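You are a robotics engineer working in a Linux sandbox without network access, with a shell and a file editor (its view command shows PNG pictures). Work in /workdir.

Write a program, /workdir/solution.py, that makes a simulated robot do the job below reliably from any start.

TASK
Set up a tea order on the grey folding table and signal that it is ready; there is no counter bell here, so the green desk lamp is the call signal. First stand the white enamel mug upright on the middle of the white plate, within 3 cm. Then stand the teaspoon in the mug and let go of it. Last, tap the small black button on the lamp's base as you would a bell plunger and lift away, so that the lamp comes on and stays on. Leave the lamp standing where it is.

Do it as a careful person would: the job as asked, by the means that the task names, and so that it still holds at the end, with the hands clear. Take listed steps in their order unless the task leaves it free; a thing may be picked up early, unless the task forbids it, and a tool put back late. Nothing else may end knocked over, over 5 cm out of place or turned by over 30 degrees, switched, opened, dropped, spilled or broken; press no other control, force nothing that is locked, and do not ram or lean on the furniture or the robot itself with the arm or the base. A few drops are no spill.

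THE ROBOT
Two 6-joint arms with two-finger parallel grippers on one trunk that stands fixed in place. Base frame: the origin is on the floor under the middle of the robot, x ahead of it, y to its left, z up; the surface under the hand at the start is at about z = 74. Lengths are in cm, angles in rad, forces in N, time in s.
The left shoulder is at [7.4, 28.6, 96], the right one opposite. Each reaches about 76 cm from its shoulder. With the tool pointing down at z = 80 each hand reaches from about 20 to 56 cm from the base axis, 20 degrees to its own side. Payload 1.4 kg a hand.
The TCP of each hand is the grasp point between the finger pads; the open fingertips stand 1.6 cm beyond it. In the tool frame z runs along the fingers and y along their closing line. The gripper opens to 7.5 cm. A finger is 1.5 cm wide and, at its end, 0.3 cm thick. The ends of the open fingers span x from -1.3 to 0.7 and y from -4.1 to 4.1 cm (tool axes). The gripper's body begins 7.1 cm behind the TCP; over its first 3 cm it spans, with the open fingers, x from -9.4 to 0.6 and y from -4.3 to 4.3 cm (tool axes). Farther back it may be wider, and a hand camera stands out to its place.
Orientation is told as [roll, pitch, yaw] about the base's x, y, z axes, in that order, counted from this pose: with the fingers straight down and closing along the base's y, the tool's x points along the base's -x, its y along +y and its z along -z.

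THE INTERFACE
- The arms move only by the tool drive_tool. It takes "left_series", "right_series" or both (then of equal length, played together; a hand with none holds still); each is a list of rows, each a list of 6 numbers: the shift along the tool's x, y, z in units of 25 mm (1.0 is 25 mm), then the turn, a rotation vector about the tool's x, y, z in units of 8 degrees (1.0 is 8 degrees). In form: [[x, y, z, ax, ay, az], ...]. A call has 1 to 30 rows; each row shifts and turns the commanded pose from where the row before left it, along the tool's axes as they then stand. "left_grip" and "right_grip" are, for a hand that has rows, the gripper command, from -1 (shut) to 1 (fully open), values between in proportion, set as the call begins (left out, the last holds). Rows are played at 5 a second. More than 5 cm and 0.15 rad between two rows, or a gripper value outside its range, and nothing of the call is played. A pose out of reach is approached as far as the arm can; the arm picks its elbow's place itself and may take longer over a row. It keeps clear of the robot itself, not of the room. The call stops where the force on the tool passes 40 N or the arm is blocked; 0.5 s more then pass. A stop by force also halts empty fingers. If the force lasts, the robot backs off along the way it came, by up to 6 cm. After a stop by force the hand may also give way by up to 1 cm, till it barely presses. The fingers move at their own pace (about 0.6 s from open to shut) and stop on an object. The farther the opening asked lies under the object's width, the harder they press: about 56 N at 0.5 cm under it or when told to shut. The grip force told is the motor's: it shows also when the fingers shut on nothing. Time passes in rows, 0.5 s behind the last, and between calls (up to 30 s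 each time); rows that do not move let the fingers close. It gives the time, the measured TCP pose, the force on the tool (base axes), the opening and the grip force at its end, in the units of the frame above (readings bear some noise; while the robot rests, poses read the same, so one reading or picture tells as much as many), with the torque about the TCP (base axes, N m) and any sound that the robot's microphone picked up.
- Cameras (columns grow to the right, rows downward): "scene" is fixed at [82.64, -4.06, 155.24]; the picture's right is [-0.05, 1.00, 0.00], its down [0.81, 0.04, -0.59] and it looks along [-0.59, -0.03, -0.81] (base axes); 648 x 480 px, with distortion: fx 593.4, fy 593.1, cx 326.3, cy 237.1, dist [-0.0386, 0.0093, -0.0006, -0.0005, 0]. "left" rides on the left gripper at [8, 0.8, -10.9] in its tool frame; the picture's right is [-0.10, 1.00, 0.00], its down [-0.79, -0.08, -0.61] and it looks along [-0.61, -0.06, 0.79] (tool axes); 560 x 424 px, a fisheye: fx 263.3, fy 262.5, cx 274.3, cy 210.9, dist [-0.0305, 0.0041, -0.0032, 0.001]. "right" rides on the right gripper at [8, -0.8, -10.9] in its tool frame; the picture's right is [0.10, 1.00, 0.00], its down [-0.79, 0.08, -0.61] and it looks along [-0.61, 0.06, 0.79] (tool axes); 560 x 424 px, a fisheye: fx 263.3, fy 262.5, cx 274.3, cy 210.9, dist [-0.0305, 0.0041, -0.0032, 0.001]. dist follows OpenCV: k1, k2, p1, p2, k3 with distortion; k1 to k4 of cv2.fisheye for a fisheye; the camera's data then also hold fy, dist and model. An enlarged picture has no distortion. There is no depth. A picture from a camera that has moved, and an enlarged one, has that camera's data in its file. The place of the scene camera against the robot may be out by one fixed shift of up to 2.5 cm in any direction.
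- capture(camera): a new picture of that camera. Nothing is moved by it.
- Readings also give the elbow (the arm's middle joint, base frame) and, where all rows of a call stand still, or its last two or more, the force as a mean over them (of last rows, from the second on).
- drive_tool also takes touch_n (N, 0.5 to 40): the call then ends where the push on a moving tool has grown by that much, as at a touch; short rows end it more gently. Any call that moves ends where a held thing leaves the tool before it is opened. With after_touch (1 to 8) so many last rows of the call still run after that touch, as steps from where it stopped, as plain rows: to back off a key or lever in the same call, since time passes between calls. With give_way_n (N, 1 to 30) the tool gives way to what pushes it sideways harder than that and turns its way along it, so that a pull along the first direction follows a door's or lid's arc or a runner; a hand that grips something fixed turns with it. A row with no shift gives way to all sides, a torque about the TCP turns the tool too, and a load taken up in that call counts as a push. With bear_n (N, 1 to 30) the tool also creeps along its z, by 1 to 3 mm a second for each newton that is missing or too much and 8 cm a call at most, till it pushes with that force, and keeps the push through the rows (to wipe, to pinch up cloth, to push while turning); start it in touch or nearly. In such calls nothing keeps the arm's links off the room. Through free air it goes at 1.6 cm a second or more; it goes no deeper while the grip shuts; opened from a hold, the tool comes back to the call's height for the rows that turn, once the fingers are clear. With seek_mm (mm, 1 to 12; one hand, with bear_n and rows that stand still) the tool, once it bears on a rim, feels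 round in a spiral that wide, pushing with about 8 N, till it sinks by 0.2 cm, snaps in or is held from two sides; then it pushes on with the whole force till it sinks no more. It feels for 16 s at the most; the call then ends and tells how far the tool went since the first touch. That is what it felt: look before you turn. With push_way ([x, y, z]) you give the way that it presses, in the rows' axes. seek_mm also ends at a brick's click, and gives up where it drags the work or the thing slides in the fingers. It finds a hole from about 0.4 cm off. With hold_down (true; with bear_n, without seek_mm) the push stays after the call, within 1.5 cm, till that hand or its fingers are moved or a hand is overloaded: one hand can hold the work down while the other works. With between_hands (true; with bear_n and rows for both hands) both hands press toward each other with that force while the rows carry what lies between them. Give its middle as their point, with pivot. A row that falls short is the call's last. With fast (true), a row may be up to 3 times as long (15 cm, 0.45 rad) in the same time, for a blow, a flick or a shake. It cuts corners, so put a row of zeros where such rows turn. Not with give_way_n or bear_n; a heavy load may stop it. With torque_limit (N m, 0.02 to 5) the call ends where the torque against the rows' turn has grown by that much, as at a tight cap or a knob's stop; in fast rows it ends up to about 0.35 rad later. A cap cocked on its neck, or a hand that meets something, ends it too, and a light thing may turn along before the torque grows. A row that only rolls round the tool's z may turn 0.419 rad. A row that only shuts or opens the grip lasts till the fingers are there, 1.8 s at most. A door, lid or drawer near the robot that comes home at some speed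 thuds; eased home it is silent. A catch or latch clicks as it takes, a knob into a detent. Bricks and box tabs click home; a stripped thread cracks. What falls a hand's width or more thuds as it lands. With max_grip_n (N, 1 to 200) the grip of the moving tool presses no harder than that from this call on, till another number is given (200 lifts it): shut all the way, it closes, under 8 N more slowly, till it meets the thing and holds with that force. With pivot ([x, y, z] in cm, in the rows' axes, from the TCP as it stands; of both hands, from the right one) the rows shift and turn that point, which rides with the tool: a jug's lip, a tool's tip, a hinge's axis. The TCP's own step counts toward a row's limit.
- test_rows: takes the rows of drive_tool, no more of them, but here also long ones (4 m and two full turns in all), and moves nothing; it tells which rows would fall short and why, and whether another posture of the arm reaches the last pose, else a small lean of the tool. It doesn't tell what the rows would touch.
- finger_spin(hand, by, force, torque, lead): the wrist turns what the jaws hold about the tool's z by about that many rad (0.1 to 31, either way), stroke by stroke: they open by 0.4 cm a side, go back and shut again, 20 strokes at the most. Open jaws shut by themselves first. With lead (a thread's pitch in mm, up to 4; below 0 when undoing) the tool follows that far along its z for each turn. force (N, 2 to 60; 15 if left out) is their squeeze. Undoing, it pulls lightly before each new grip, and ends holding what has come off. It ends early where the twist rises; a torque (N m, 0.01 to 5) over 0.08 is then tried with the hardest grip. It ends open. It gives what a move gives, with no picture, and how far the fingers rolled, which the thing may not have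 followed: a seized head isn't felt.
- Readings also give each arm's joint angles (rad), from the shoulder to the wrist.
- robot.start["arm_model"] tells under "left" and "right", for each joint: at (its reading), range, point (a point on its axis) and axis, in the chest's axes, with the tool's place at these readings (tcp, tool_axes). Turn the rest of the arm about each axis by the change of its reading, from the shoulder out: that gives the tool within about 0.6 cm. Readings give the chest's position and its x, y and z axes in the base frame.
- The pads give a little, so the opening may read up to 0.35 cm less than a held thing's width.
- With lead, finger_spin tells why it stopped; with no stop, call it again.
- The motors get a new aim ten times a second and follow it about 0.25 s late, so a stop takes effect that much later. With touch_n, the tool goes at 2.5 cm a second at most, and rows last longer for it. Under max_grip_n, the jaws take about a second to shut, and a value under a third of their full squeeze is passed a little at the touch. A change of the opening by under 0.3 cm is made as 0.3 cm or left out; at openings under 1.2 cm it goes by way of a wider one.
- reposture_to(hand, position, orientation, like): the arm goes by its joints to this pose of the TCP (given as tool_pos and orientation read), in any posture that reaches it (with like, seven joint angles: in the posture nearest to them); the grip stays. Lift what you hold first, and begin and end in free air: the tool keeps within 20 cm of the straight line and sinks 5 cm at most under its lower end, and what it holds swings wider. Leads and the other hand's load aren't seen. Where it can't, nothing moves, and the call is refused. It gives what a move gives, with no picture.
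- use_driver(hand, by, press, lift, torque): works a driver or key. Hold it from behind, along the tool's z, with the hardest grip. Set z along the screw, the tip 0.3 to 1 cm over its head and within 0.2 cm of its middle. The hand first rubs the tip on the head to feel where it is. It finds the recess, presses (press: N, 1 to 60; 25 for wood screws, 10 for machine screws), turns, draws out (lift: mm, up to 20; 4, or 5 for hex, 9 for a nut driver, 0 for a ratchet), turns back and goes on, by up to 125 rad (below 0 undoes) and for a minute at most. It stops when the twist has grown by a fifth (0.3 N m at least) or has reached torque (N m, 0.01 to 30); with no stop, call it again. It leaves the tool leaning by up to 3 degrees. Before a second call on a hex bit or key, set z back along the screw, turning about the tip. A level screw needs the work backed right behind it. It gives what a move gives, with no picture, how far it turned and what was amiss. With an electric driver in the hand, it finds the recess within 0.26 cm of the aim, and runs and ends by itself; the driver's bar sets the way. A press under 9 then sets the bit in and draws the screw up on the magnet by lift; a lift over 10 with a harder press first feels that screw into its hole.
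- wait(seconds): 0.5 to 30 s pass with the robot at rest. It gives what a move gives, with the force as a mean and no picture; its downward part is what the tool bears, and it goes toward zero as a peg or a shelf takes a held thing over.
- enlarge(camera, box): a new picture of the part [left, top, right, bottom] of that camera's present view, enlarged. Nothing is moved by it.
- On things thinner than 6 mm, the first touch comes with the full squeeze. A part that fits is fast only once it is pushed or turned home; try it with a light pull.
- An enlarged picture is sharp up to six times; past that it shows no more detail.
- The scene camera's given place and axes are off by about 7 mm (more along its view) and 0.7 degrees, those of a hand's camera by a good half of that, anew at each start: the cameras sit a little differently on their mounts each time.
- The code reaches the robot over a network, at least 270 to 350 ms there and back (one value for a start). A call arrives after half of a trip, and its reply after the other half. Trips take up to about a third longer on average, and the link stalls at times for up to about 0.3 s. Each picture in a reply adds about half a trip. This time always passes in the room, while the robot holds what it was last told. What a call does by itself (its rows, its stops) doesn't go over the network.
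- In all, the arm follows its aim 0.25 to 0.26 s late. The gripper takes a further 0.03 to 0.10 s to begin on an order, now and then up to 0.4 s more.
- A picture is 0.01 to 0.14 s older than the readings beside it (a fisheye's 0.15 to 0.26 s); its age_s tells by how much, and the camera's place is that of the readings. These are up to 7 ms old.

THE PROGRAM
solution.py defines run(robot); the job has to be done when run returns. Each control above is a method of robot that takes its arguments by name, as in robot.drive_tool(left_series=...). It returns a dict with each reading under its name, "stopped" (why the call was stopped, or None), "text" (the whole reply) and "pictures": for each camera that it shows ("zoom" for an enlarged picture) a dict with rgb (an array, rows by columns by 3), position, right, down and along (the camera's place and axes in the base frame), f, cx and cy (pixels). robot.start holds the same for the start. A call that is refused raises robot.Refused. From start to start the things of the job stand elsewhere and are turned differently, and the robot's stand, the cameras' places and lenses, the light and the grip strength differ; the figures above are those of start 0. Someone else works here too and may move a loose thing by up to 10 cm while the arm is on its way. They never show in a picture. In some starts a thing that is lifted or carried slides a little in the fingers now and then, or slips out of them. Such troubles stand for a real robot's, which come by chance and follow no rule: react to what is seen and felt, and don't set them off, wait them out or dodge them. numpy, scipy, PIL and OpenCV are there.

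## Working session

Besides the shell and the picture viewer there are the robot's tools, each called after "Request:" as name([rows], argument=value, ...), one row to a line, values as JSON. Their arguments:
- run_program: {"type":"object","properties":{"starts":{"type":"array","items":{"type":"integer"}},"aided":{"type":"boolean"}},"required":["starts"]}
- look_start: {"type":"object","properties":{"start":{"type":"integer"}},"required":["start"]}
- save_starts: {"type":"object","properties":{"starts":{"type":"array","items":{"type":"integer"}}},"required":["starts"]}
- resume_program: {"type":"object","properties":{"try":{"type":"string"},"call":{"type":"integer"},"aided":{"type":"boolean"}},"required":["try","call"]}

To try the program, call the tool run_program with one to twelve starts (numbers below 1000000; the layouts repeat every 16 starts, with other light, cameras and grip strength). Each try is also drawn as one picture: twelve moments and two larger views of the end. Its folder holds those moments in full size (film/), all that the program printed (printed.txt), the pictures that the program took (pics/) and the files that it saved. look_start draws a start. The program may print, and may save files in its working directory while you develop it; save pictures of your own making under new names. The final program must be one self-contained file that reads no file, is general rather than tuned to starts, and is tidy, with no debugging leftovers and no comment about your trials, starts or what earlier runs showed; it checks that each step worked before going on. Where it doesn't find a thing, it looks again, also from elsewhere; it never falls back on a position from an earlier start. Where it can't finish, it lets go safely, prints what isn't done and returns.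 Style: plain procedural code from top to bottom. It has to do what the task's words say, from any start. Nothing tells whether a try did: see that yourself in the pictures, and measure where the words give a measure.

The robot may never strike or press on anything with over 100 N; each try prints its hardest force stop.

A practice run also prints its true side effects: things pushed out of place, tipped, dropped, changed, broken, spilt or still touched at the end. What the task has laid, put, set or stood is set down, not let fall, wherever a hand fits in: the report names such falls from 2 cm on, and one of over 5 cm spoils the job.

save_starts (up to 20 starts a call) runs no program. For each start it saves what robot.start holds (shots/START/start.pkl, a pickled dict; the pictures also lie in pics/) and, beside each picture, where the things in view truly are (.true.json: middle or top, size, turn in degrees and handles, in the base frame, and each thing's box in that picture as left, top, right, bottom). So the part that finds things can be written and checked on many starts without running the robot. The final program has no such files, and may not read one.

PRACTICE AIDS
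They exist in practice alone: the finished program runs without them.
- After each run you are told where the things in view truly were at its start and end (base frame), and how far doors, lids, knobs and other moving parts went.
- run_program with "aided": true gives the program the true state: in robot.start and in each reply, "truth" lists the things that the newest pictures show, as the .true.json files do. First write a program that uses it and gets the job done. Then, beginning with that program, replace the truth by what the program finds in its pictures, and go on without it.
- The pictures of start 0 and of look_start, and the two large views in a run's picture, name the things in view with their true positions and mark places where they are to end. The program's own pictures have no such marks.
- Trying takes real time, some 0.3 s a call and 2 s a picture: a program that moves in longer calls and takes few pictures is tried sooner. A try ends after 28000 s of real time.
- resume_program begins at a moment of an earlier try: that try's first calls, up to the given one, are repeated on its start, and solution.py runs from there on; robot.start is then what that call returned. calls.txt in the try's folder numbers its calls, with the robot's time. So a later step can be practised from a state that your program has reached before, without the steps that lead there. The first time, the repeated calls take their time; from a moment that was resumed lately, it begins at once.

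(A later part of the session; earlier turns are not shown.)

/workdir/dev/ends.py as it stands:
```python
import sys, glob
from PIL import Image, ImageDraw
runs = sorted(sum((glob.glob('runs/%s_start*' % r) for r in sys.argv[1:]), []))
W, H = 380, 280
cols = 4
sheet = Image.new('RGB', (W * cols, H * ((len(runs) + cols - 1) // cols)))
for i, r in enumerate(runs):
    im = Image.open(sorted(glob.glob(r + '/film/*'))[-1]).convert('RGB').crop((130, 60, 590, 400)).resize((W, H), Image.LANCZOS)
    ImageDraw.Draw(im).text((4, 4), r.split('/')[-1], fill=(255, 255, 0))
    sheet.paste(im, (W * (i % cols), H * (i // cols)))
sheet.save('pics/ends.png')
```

Request:
run_program(starts=[208,209,210,211,212,213,214,215,216,217,218,219], aided=false)

```text
start 208: the program ran to its end; ended at 232 s after 135 calls; force stops 0; side effects: none; picture: runs/031_start208/film.png
truly, at the start (base frame, cm): enamel mug middle [54.6, -20.8, 78.0], turned -90.0 degrees; side plate middle [34.6, -20.0, 75.0], turned -73.0 degrees; teaspoon middle [23.9, 15.1, 74.7], turned -93.0 degrees; lamp button middle [54.2, 12.3, 76.6], slid to -0.0 (shut 0.0, open 0.3); lamp gooseneck middle [60.7, 8.2, 96.7], turned to -0.0 degrees (shut -70.0, open 70.0); lamp neck middle [59.5, 13.7, 91.3], turned to 0.2 degrees (shut -35.0, open 30.0); lamp shade middle [62.7, 1.4, 97.9], turned to 0.0 degrees (shut -50.0, open 40.0); desk lamp middle [59.2, 10.3, 80.8], turned -90.0 degrees
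truly, at the end (base frame, cm): enamel mug middle [35.3, -20.6, 78.6], turned -76.0 degrees; side plate middle [34.6, -20.0, 75.0], turned -73.0 degrees; teaspoon middle [36.4, -21.0, 80.7], turned 151.0 degrees; lamp button middle [54.2, 12.3, 76.6], slid to -0.0 (shut 0.0, open 0.3); lamp neck middle [59.5, 13.7, 91.3], turned to 0.3 degrees (shut -35.0, open 30.0); packet of labels middle [60.8, 23.6, 74.6], turned -90.0 degrees
truly, parts that move: lamp button slides from 0 (shut) to 3 (open) mm: -0 at the start, -0 to -0 on the way, -0 at the end; lamp gooseneck turns from -70 (shut) to 70 (open) degrees: -0 at the start, -0 to -0 on the way, -0 at the end; lamp neck turns from -35 (shut) to 30 (open) degrees: 0.2 at the start, 0.2 to 0.3 on the way, 0.3 at the end; lamp shade turns from -50 (shut) to 40 (open) degrees: 0 at the start, 0 to 0.1 on the way, 0.1 at the end; locking tongue turns from 0 (shut) to 60 (open) degrees: -6 at the start, -6 to -6 on the way, -6 at the end; locking tab turns from 0 (shut) to 90 (open) degrees: -0 at the start, -0 to -0 on the way, -0 at the end
Done: mug on the plate
Done: teaspoon in the mug
Done: lamp on

start 209: the program ran to its end; ended at 242 s after 143 calls; force stops 0; side effects: none; picture: runs/031_start209/film.png
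truly, at the start (base frame, cm): enamel mug middle [56.9, -7.5, 78.0], turned -90.0 degrees; side plate middle [32.6, 5.2, 75.0], turned -151.0 degrees; teaspoon middle [32.4, 24.4, 74.7], turned 2.0 degrees; lamp button middle [54.2, 22.3, 76.6], slid to -0.0 (shut 0.0, open 0.3); lamp neck middle [59.5, 23.7, 91.3], turned to 0.2 degrees (shut -35.0, open 30.0); lamp gooseneck middle [60.7, 18.2, 96.7], turned to -0.0 degrees (shut -70.0, open 70.0); lamp shade middle [62.7, 11.4, 97.9], turned to 0.0 degrees (shut -50.0, open 40.0); desk lamp middle [59.2, 20.3, 80.8], turned -90.0 degrees; packet of labels middle [60.8, 33.6, 74.6], turned -90.0 degrees
truly, at the end (base frame, cm): enamel mug middle [32.4, 4.7, 78.6], turned -86.0 degrees; side plate middle [32.6, 5.2, 75.0], turned -151.0 degrees; teaspoon middle [31.9, 4.1, 80.5], turned 59.0 degrees; lamp button middle [54.1, 22.3, 76.6], slid to -0.0 (shut 0.0, open 0.3); lamp neck middle [59.4, 23.7, 91.3], turned to 0.3 degrees (shut -35.0, open 30.0); lamp gooseneck middle [60.7, 18.2, 96.7], turned to -0.0 degrees (shut -70.0, open 70.0); packet of labels middle [60.8, 33.6, 74.6], turned -90.0 degrees; desk lamp middle [59.1, 20.3, 80.8], turned -90.0 degrees; lamp shade middle [62.6, 11.4, 97.8], turned to 0.1 degrees (shut -50.0, open 40.0)
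truly, parts that move: lamp button slides from 0 (shut) to 3 (open) mm: -0 at the start, -0 to -0 on the way, -0 at the end; lamp neck turns from -35 (shut) to 30 (open) degrees: 0.2 at the start, 0.2 to 0.3 on the way, 0.3 at the end; lamp gooseneck turns from -70 (shut) to 70 (open) degrees: -0 at the start, -0 to -0 on the way, -0 at the end; lamp shade turns from -50 (shut) to 40 (open) degrees: 0 at the start, 0 to 0.1 on the way, 0.1 at the end; locking tongue turns from 0 (shut) to 60 (open) degrees: -6 at the start, -6 to -6 on the way, -6 at the end; locking tab turns from 0 (shut) to 90 (open) degrees: -0 at the start, -0 to -0 on the way, -0 at the end
Done: mug on the plate
Done: teaspoon in the mug
Done: lamp on

start 210: the program ran to its end; ended at 223 s after 134 calls; force stops 0; side effects: none; picture: runs/031_start210/film.png
truly, at the start (base frame, cm): enamel mug middle [50.8, -11.9, 78.0], turned -90.0 degrees; side plate middle [31.9, -2.9, 75.0], turned -170.0 degrees; teaspoon middle [30.8, 26.8, 74.7], turned 140.0 degrees; lamp button middle [49.2, 17.3, 76.6], slid to -0.0 (shut 0.0, open 0.3); lamp gooseneck middle [55.7, 13.2, 96.7], turned to -0.0 degrees (shut -70.0, open 70.0); lamp neck middle [54.5, 18.7, 91.3], turned to 0.2 degrees (shut -35.0, open 30.0); lamp shade middle [57.7, 6.4, 97.9], turned to 0.0 degrees (shut -50.0, open 40.0); desk lamp middle [54.2, 15.3, 80.8], turned -90.0 degrees; can of kidney beans middle [68.7, -53.9, 90.8], turned 20.0 degrees
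truly, at the end (base frame, cm): enamel mug middle [31.8, -3.3, 78.6], turned -94.0 degrees; side plate middle [31.9, -2.9, 75.0], turned -170.0 degrees; teaspoon middle [33.1, -2.7, 80.2], turned 172.0 degrees; lamp button middle [49.1, 17.3, 76.6], slid to -0.0 (shut 0.0, open 0.3); lamp neck middle [54.4, 18.8, 91.3], turned to 0.3 degrees (shut -35.0, open 30.0); packet of labels middle [55.8, 28.6, 74.6], turned -90.0 degrees; lamp gooseneck middle [55.7, 13.2, 96.7], turned to -0.0 degrees (shut -70.0, open 70.0); desk lamp middle [54.1, 15.3, 80.8], turned -90.0 degrees; pencil eraser middle [62.5, 28.1, 74.8], turned -98.0 degrees; can of kidney beans middle [68.7, -53.9, 90.8], turned 20.0 degrees; lamp shade middle [57.6, 6.4, 97.8], turned to 0.1 degrees (shut -50.0, open 40.0)
truly, parts that move: lamp button slides from 0 (shut) to 3 (open) mm: -0 at the start, -0 to -0 on the way, -0 at the end; lamp gooseneck turns from -70 (shut) to 70 (open) degrees: -0 at the start, -0 to -0 on the way, -0 at the end; lamp neck turns from -35 (shut) to 30 (open) degrees: 0.2 at the start, 0.2 to 0.3 on the way, 0.3 at the end; lamp shade turns from -50 (shut) to 40 (open) degrees: 0 at the start, 0 to 0.1 on the way, 0.1 at the end; locking tongue turns from 0 (shut) to 60 (open) degrees: -6 at the start, -6 to -6 on the way, -6 at the end; locking tab turns from 0 (shut) to 90 (open) degrees: -0 at the start, -0 to -0 on the way, -0 at the end
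Done: mug on the plate
Done: teaspoon in the mug
Done: lamp on

start 211: the program ran to its end; ended at 348 s after 202 calls; force stops 0; side effects: none; picture: runs/031_start211/film.png
truly, at the start (base frame, cm): enamel mug middle [64.5, -9.0, 78.0], turned -90.0 degrees; side plate middle [44.8, -12.8, 75.0], turned -88.0 degrees; teaspoon middle [36.1, 5.5, 74.7], turned 46.0 degrees; lamp button middle [54.2, 17.3, 76.6], slid to -0.0 (shut 0.0, open 0.3); lamp gooseneck middle [60.7, 13.2, 96.7], turned to -0.0 degrees (shut -70.0, open 70.0); lamp neck middle [59.5, 18.7, 91.3], turned to 0.2 degrees (shut -35.0, open 30.0); lamp shade middle [62.7, 6.4, 97.9], turned to 0.0 degrees (shut -50.0, open 40.0); desk lamp middle [59.2, 15.3, 80.8], turned -90.0 degrees
truly, at the end (base frame, cm): enamel mug middle [45.0, -12.8, 78.6], turned -80.0 degrees; side plate middle [44.8, -12.8, 75.0], turned -88.0 degrees; teaspoon middle [46.1, -13.6, 80.9], turned 119.0 degrees; lamp button middle [54.2, 17.3, 76.6], slid to -0.0 (shut 0.0, open 0.3); lamp neck middle [59.5, 18.7, 91.3], turned to 0.3 degrees (shut -35.0, open 30.0); packet of labels middle [60.8, 28.6, 74.6], turned -90.0 degrees; lamp gooseneck middle [60.7, 13.2, 96.7], turned to -0.0 degrees (shut -70.0, open 70.0)
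truly, parts that move: lamp button slides from 0 (shut) to 3 (open) mm: -0 at the start, -0 to -0 on the way, -0 at the end; lamp gooseneck turns from -70 (shut) to 70 (open) degrees: -0 at the start, -0 to -0 on the way, -0 at the end; lamp neck turns from -35 (shut) to 30 (open) degrees: 0.2 at the start, 0.2 to 0.3 on the way, 0.3 at the end; lamp shade turns from -50 (shut) to 40 (open) degrees: 0 at the start, 0 to 0.1 on the way, 0.1 at the end; locking tongue turns from 0 (shut) to 60 (open) degrees: -6 at the start, -6 to -6 on the way, -6 at the end
Done: mug on the plate
Trying the teaspoon again: the teaspoon is no longer where it was
Done: teaspoon in the mug
Done: lamp on

start 212: the program ran to its end; ended at 236 s after 149 calls; force stops 0; side effects: none; picture: runs/031_start212/film.png
truly, at the start (base frame, cm): enamel mug middle [63.0, -24.6, 78.0], turned -90.0 degrees; side plate middle [35.7, -10.0, 75.0], turned 104.0 degrees; teaspoon middle [45.7, 19.8, 74.7], turned -110.0 degrees; lamp button middle [59.2, 17.3, 76.6], slid to -0.0 (shut 0.0, open 0.3); lamp gooseneck middle [65.7, 13.2, 96.7], turned to -0.0 degrees (shut -70.0, open 70.0); lamp neck middle [64.5, 18.7, 91.3], turned to 0.2 degrees (shut -35.0, open 30.0); lamp shade middle [67.7, 6.4, 97.9], turned to 0.0 degrees (shut -50.0, open 40.0)
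truly, at the end (base frame, cm): enamel mug middle [36.1, -10.5, 78.6], turned -83.0 degrees; side plate middle [35.7, -10.0, 75.0], turned 104.0 degrees; teaspoon middle [38.3, -8.5, 80.7], turned -158.0 degrees; lamp button middle [59.2, 17.3, 76.6], slid to -0.0 (shut 0.0, open 0.3); lamp neck middle [64.5, 18.7, 91.3], turned to 0.3 degrees (shut -35.0, open 30.0); lamp gooseneck middle [65.7, 13.2, 96.7], turned to -0.0 degrees (shut -70.0, open 70.0); packet of labels middle [65.8, 28.6, 74.6], turned -90.0 degrees
truly, parts that move: lamp button slides from 0 (shut) to 3 (open) mm: -0 at the start, -0 to -0 on the way, -0 at the end; lamp gooseneck turns from -70 (shut) to 70 (open) degrees: -0 at the start, -0 to -0 on the way, -0 at the end; lamp neck turns from -35 (shut) to 30 (open) degrees: 0.2 at the start, 0.2 to 0.3 on the way, 0.3 at the end; lamp shade turns from -50 (shut) to 40 (open) degrees: 0 at the start, 0 to 0.1 on the way, 0.1 at the end; locking tongue turns from 0 (shut) to 60 (open) degrees: -6 at the start, -6 to -6 on the way, -6 at the end; locking tab turns from 0 (shut) to 90 (open) degrees: -0 at the start, -0 to -0 on the way, -0 at the end
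Done: mug on the plate
Done: teaspoon in the mug
Done: lamp on

start 213: the program ran to its end; ended at 285 s after 160 calls; force stops 0; side effects: none; picture: runs/031_start213/film.png
truly, at the start (base frame, cm): enamel mug middle [60.8, -21.6, 78.0], turned -90.0 degrees; side plate middle [43.5, -15.4, 75.0], turned -98.0 degrees; teaspoon middle [30.7, 25.4, 74.7], turned 55.0 degrees; lamp button middle [54.2, 17.3, 76.6], slid to -0.0 (shut 0.0, open 0.3); lamp gooseneck middle [60.7, 13.2, 96.7], turned to -0.0 degrees (shut -70.0, open 70.0); lamp neck middle [59.5, 18.7, 91.3], turned to 0.2 degrees (shut -35.0, open 30.0); lamp shade middle [62.7, 6.4, 97.9], turned to 0.0 degrees (shut -50.0, open 40.0); desk lamp middle [59.2, 15.3, 80.8], turned -90.0 degrees; packet of labels middle [60.8, 28.6, 74.6], turned -90.0 degrees
truly, at the end (base frame, cm): enamel mug middle [43.8, -16.0, 78.6], turned -82.0 degrees; side plate middle [43.5, -15.4, 75.0], turned -98.0 degrees; teaspoon middle [44.0, -17.3, 80.9], turned 77.0 degrees; lamp button middle [54.2, 17.3, 76.6], slid to -0.0 (shut 0.0, open 0.3); lamp neck middle [59.5, 18.7, 91.3], turned to 0.3 degrees (shut -35.0, open 30.0); packet of labels middle [60.8, 28.6, 74.6], turned -90.0 degrees; lamp gooseneck middle [60.7, 13.2, 96.7], turned to -0.0 degrees (shut -70.0, open 70.0); desk lamp middle [59.2, 15.3, 80.8], turned -90.0 degrees
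truly, parts that move: lamp button slides from 0 (shut) to 3 (open) mm: -0 at the start, -0 to -0 on the way, -0 at the end; lamp gooseneck turns from -70 (shut) to 70 (open) degrees: -0 at the start, -0 to -0 on the way, -0 at the end; lamp neck turns from -35 (shut) to 30 (open) degrees: 0.2 at the start, 0.2 to 0.3 on the way, 0.3 at the end; lamp shade turns from -50 (shut) to 40 (open) degrees: 0 at the start, 0 to 0.1 on the way, 0.1 at the end; locking tongue turns from 0 (shut) to 60 (open) degrees: -6 at the start, -6 to -6 on the way, -6 at the end; locking tab turns from 0 (shut) to 90 (open) degrees: -0 at the start, -0 to -0 on the way, -0 at the end
Done: mug on the plate
Trying the teaspoon again: the teaspoon did not come along: stopped in row 6 (left hand): the held thing left the tool; the commanded pose is now the measured one
Done: teaspoon in the mug
Done: lamp on

start 214: the program ran to its end; ended at 266 s after 164 calls; force stops 0; side effects: none; picture: runs/031_start214/film.png
truly, at the start (base frame, cm): enamel mug middle [61.3, -6.4, 78.0], turned -90.0 degrees; side plate middle [35.9, -16.4, 75.0], turned 106.0 degrees; teaspoon middle [30.2, 21.9, 74.7], turned -119.0 degrees; lamp button middle [54.2, 12.3, 76.6], slid to -0.0 (shut 0.0, open 0.3); lamp gooseneck middle [60.7, 8.2, 96.7], turned to -0.0 degrees (shut -70.0, open 70.0); lamp neck middle [59.5, 13.7, 91.3], turned to 0.2 degrees (shut -35.0, open 30.0); lamp shade middle [62.7, 1.4, 97.9], turned to 0.0 degrees (shut -50.0, open 40.0); desk lamp middle [59.2, 10.3, 80.8], turned -90.0 degrees
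truly, at the end (base frame, cm): enamel mug middle [35.0, -17.1, 78.6], turned -91.0 degrees; side plate middle [35.9, -16.4, 75.0], turned 106.0 degrees; teaspoon middle [36.7, -16.5, 80.4], turned 178.0 degrees; lamp button middle [54.2, 12.3, 76.6], slid to -0.0 (shut 0.0, open 0.3); lamp neck middle [59.5, 13.7, 91.3], turned to 0.3 degrees (shut -35.0, open 30.0); packet of labels middle [60.8, 23.6, 74.6], turned -90.0 degrees
truly, parts that move: lamp button slides from 0 (shut) to 3 (open) mm: -0 at the start, -0 to -0 on the way, -0 at the end; lamp gooseneck turns from -70 (shut) to 70 (open) degrees: -0 at the start, -0 to -0 on the way, 0 at the end; lamp neck turns from -35 (shut) to 30 (open) degrees: 0.2 at the start, 0.2 to 0.3 on the way, 0.3 at the end; lamp shade turns from -50 (shut) to 40 (open) degrees: 0 at the start, 0 to 0.1 on the way, 0.1 at the end
Trying the mug again: the mug is no longer where it was
Done: mug on the plate
Done: teaspoon in the mug
Done: lamp on

start 215: the program ran to its end; ended at 230 s after 136 calls; force stops 0; side effects: none; picture: runs/031_start215/film.png
truly, at the start (base frame, cm): enamel mug middle [54.8, -18.8, 78.0], turned -90.0 degrees; side plate middle [34.8, -8.0, 75.0], turned 63.0 degrees; teaspoon middle [39.8, 20.3, 74.7], turned -158.0 degrees; lamp button middle [54.2, 22.3, 76.6], slid to -0.0 (shut 0.0, open 0.3); lamp gooseneck middle [60.7, 18.2, 96.7], turned to -0.0 degrees (shut -70.0, open 70.0); lamp shade middle [62.7, 11.4, 97.9], turned to 0.0 degrees (shut -50.0, open 40.0); lamp neck middle [59.5, 23.7, 91.3], turned to 0.2 degrees (shut -35.0, open 30.0); desk lamp middle [59.2, 20.3, 80.8], turned -90.0 degrees
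truly, at the end (base frame, cm): enamel mug middle [35.2, -8.6, 78.6], turned -76.0 degrees; side plate middle [34.8, -8.0, 75.0], turned 63.0 degrees; teaspoon middle [35.6, -8.7, 80.3], turned 150.0 degrees; lamp button middle [54.1, 22.3, 76.6], slid to -0.0 (shut 0.0, open 0.3); lamp neck middle [59.4, 23.7, 91.3], turned to 0.3 degrees (shut -35.0, open 30.0); lamp gooseneck middle [60.7, 18.2, 96.7], turned to -0.0 degrees (shut -70.0, open 70.0); packet of labels middle [60.8, 33.6, 74.6], turned -90.0 degrees; desk lamp middle [59.2, 20.3, 80.8], turned -90.0 degrees; lamp shade middle [62.6, 11.4, 97.8], turned to 0.1 degrees (shut -50.0, open 40.0)
truly, parts that move: lamp button slides from 0 (shut) to 3 (open) mm: -0 at the start, -0 to -0 on the way, -0 at the end; lamp gooseneck turns from -70 (shut) to 70 (open) degrees: -0 at the start, -0 to -0 on the way, -0 at the end; lamp shade turns from -50 (shut) to 40 (open) degrees: 0 at the start, 0 to 0.1 on the way, 0.1 at the end; lamp neck turns from -35 (shut) to 30 (open) degrees: 0.2 at the start, 0.2 to 0.3 on the way, 0.3 at the end; locking tongue turns from 0 (shut) to 60 (open) degrees: -6 at the start, -6 to -6 on the way, -6 at the end; locking tab turns from 0 (shut) to 90 (open) degrees: -0 at the start, -0 to -0 on the way, -0 at the end
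Done: mug on the plate
Done: teaspoon in the mug
Done: lamp on

start 216: the program ran to its end; ended at 222 s after 131 calls; force stops 0; side effects: none; picture: runs/031_start216/film.png
truly, at the start (base frame, cm): enamel mug middle [55.9, -15.7, 78.0], turned -90.0 degrees; side plate middle [36.6, -3.0, 75.0], turned 97.0 degrees; teaspoon middle [31.3, 25.5, 74.7], turned 30.0 degrees; lamp button middle [54.2, 17.3, 76.6], slid to -0.0 (shut 0.0, open 0.3); lamp neck middle [59.5, 18.7, 91.3], turned to 0.2 degrees (shut -35.0, open 30.0); lamp gooseneck middle [60.7, 13.2, 96.7], turned to -0.0 degrees (shut -70.0, open 70.0); lamp shade middle [62.7, 6.4, 97.9], turned to 0.0 degrees (shut -50.0, open 40.0); desk lamp middle [59.2, 15.3, 80.8], turned -90.0 degrees; packet of labels middle [60.8, 28.6, 74.6], turned -90.0 degrees
truly, at the end (base frame, cm): enamel mug middle [36.9, -3.9, 78.6], turned -79.0 degrees; side plate middle [36.6, -3.0, 75.0], turned 97.0 degrees; teaspoon middle [36.5, -4.4, 80.5], turned 55.0 degrees; lamp button middle [54.2, 17.3, 76.6], slid to -0.0 (shut 0.0, open 0.3); lamp neck middle [59.5, 18.7, 91.3], turned to 0.3 degrees (shut -35.0, open 30.0); packet of labels middle [60.8, 28.6, 74.6], turned -90.0 degrees; lamp gooseneck middle [60.7, 13.2, 96.7], turned to -0.0 degrees (shut -70.0, open 70.0)
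truly, parts that move: lamp button slides from 0 (shut) to 3 (open) mm: -0 at the start, -0 to -0 on the way, -0 at the end; lamp neck turns from -35 (shut) to 30 (open) degrees: 0.2 at the start, 0.2 to 0.3 on the way, 0.3 at the end; lamp gooseneck turns from -70 (shut) to 70 (open) degrees: -0 at the start, -0 to -0 on the way, -0 at the end; lamp shade turns from -50 (shut) to 40 (open) degrees: 0 at the start, 0 to 0.1 on the way, 0.1 at the end; locking tongue turns from 0 (shut) to 60 (open) degrees: -6 at the start, -6 to -6 on the way, -6 at the end; locking tab turns from 0 (shut) to 90 (open) degrees: -0 at the start, -0 to -0 on the way, -0 at the end
Done: mug on the plate
Done: teaspoon in the mug
Done: lamp on

start 217: the program ran to its end; ended at 229 s after 134 calls; force stops 0; side effects: none; picture: runs/031_start217/film.png
truly, at the start (base frame, cm): enamel mug middle [58.1, -15.7, 78.0], turned -90.0 degrees; side plate middle [39.7, -11.1, 75.0], turned 96.0 degrees; teaspoon middle [41.9, 15.6, 74.7], turned -72.0 degrees; lamp button middle [59.2, 17.3, 76.6], slid to -0.0 (shut 0.0, open 0.3); lamp gooseneck middle [65.7, 13.2, 96.7], turned to -0.0 degrees (shut -70.0, open 70.0); lamp neck middle [64.5, 18.7, 91.3], turned to 0.2 degrees (shut -35.0, open 30.0); lamp shade middle [67.7, 6.4, 97.9], turned to 0.0 degrees (shut -50.0, open 40.0)
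truly, at the end (base frame, cm): enamel mug middle [40.0, -11.6, 78.6], turned -83.0 degrees; side plate middle [39.7, -11.1, 75.0], turned 97.0 degrees; teaspoon middle [42.3, -9.2, 80.9], turned -160.0 degrees; lamp button middle [59.2, 17.3, 76.6], slid to -0.0 (shut 0.0, open 0.3); lamp neck middle [64.5, 18.7, 91.3], turned to 0.3 degrees (shut -35.0, open 30.0)
truly, parts that move: lamp button slides from 0 (shut) to 3 (open) mm: -0 at the start, -0 to -0 on the way, -0 at the end; lamp gooseneck turns from -70 (shut) to 70 (open) degrees: -0 at the start, -0 to -0 on the way, -0 at the end; lamp neck turns from -35 (shut) to 30 (open) degrees: 0.2 at the start, 0.2 to 0.3 on the way, 0.3 at the end; lamp shade turns from -50 (shut) to 40 (open) degrees: 0 at the start, 0 to 0.1 on the way, 0.1 at the end; locking tongue turns from 0 (shut) to 60 (open) degrees: -6 at the start, -6 to -6 on the way, -6 at the end; locking tab turns from 0 (shut) to 90 (open) degrees: -0 at the start, -0 to -0 on the way, -0 at the end
Done: mug on the plate
Done: teaspoon in the mug
Done: lamp on

start 218: the program ran to its end; ended at 238 s after 139 calls; force stops 0; side effects: none; picture: runs/031_start218/film.png
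truly, at the start (base frame, cm): enamel mug middle [57.5, -23.3, 78.0], turned -90.0 degrees; side plate middle [33.3, -12.5, 75.0], turned 116.0 degrees; teaspoon middle [41.3, 16.4, 74.7], turned -93.0 degrees; lamp button middle [54.2, 12.3, 76.6], slid to -0.0 (shut 0.0, open 0.3); lamp neck middle [59.5, 13.7, 91.3], turned to 0.2 degrees (shut -35.0, open 30.0); lamp gooseneck middle [60.7, 8.2, 96.7], turned to -0.0 degrees (shut -70.0, open 70.0); lamp shade middle [62.7, 1.4, 97.9], turned to 0.0 degrees (shut -50.0, open 40.0); desk lamp middle [59.2, 10.3, 80.8], turned -90.0 degrees
truly, at the end (base frame, cm): enamel mug middle [34.2, -13.1, 78.6], turned -79.0 degrees; side plate middle [33.3, -12.5, 75.0], turned 116.0 degrees; teaspoon middle [35.8, -11.8, 80.4], turned -170.0 degrees; lamp button middle [54.2, 12.3, 76.6], slid to -0.0 (shut 0.0, open 0.3); lamp neck middle [59.5, 13.7, 91.3], turned to 0.2 degrees (shut -35.0, open 30.0); packet of labels middle [60.8, 23.6, 74.6], turned -90.0 degrees
truly, parts that move: lamp button slides from 0 (shut) to 3 (open) mm: -0 at the start, -0 to -0 on the way, -0 at the end; lamp neck turns from -35 (shut) to 30 (open) degrees: 0.2 at the start, 0.2 to 0.2 on the way, 0.2 at the end; lamp gooseneck turns from -70 (shut) to 70 (open) degrees: -0 at the start, -0 to -0 on the way, -0 at the end; lamp shade turns from -50 (shut) to 40 (open) degrees: 0 at the start, 0 to 0.1 on the way, 0.1 at the end; locking tongue turns from 0 (shut) to 60 (open) degrees: -6 at the start, -6 to -6 on the way, -6 at the end; locking tab turns from 0 (shut) to 90 (open) degrees: -0 at the start, -0 to -0 on the way, -0 at the end
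Done: mug on the plate
Done: teaspoon in the mug
Done: lamp on

start 219: the program ran to its end; ended at 223 s after 134 calls; force stops 0; side effects: none; picture: runs/031_start219/film.png
truly, at the start (base frame, cm): enamel mug middle [59.3, -17.6, 78.0], turned -90.0 degrees; side plate middle [40.2, -6.5, 75.0], turned 112.0 degrees; teaspoon middle [41.8, 15.5, 74.7], turned -7.0 degrees; lamp button middle [54.2, 22.3, 76.6], slid to -0.0 (shut 0.0, open 0.3); lamp gooseneck middle [60.7, 18.2, 96.7], turned to -0.0 degrees (shut -70.0, open 70.0); lamp shade middle [62.7, 11.4, 97.9], turned to 0.0 degrees (shut -50.0, open 40.0); lamp neck middle [59.5, 23.7, 91.3], turned to 0.2 degrees (shut -35.0, open 30.0); desk lamp middle [59.2, 20.3, 80.8], turned -90.0 degrees
truly, at the end (base frame, cm): enamel mug middle [40.5, -7.2, 78.6], turned -82.0 degrees; side plate middle [40.2, -6.5, 75.0], turned 112.0 degrees; teaspoon middle [39.6, -4.0, 80.4], turned -59.0 degrees; lamp button middle [54.2, 22.3, 76.6], slid to -0.0 (shut 0.0, open 0.3); lamp neck middle [59.5, 23.7, 91.3], turned to 0.3 degrees (shut -35.0, open 30.0); lamp gooseneck middle [60.7, 18.2, 96.7], turned to -0.0 degrees (shut -70.0, open 70.0); packet of labels middle [60.8, 33.6, 74.6], turned -90.0 degrees; desk lamp middle [59.2, 20.3, 80.8], turned -90.0 degrees; lamp shade middle [62.7, 11.4, 97.8], turned to 0.1 degrees (shut -50.0, open 40.0)
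truly, parts that move: lamp button slides from 0 (shut) to 3 (open) mm: -0 at the start, -0 to -0 on the way, -0 at the end; lamp gooseneck turns from -70 (shut) to 70 (open) degrees: -0 at the start, -0 to -0 on the way, -0 at the end; lamp shade turns from -50 (shut) to 40 (open) degrees: 0 at the start, 0 to 0.1 on the way, 0.1 at the end; lamp neck turns from -35 (shut) to 30 (open) degrees: 0.2 at the start, 0.2 to 0.3 on the way, 0.3 at the end; locking tongue turns from 0 (shut) to 60 (open) degrees: -6 at the start, -6 to -6 on the way, -6 at the end; locking tab turns from 0 (shut) to 90 (open) degrees: -0 at the start, -0 to -0 on the way, -0 at the end
Done: mug on the plate
Done: teaspoon in the mug
Done: lamp on
```

```bash
cd /workdir && python3 dev/ends.py 031
```

```text
(no output)
```

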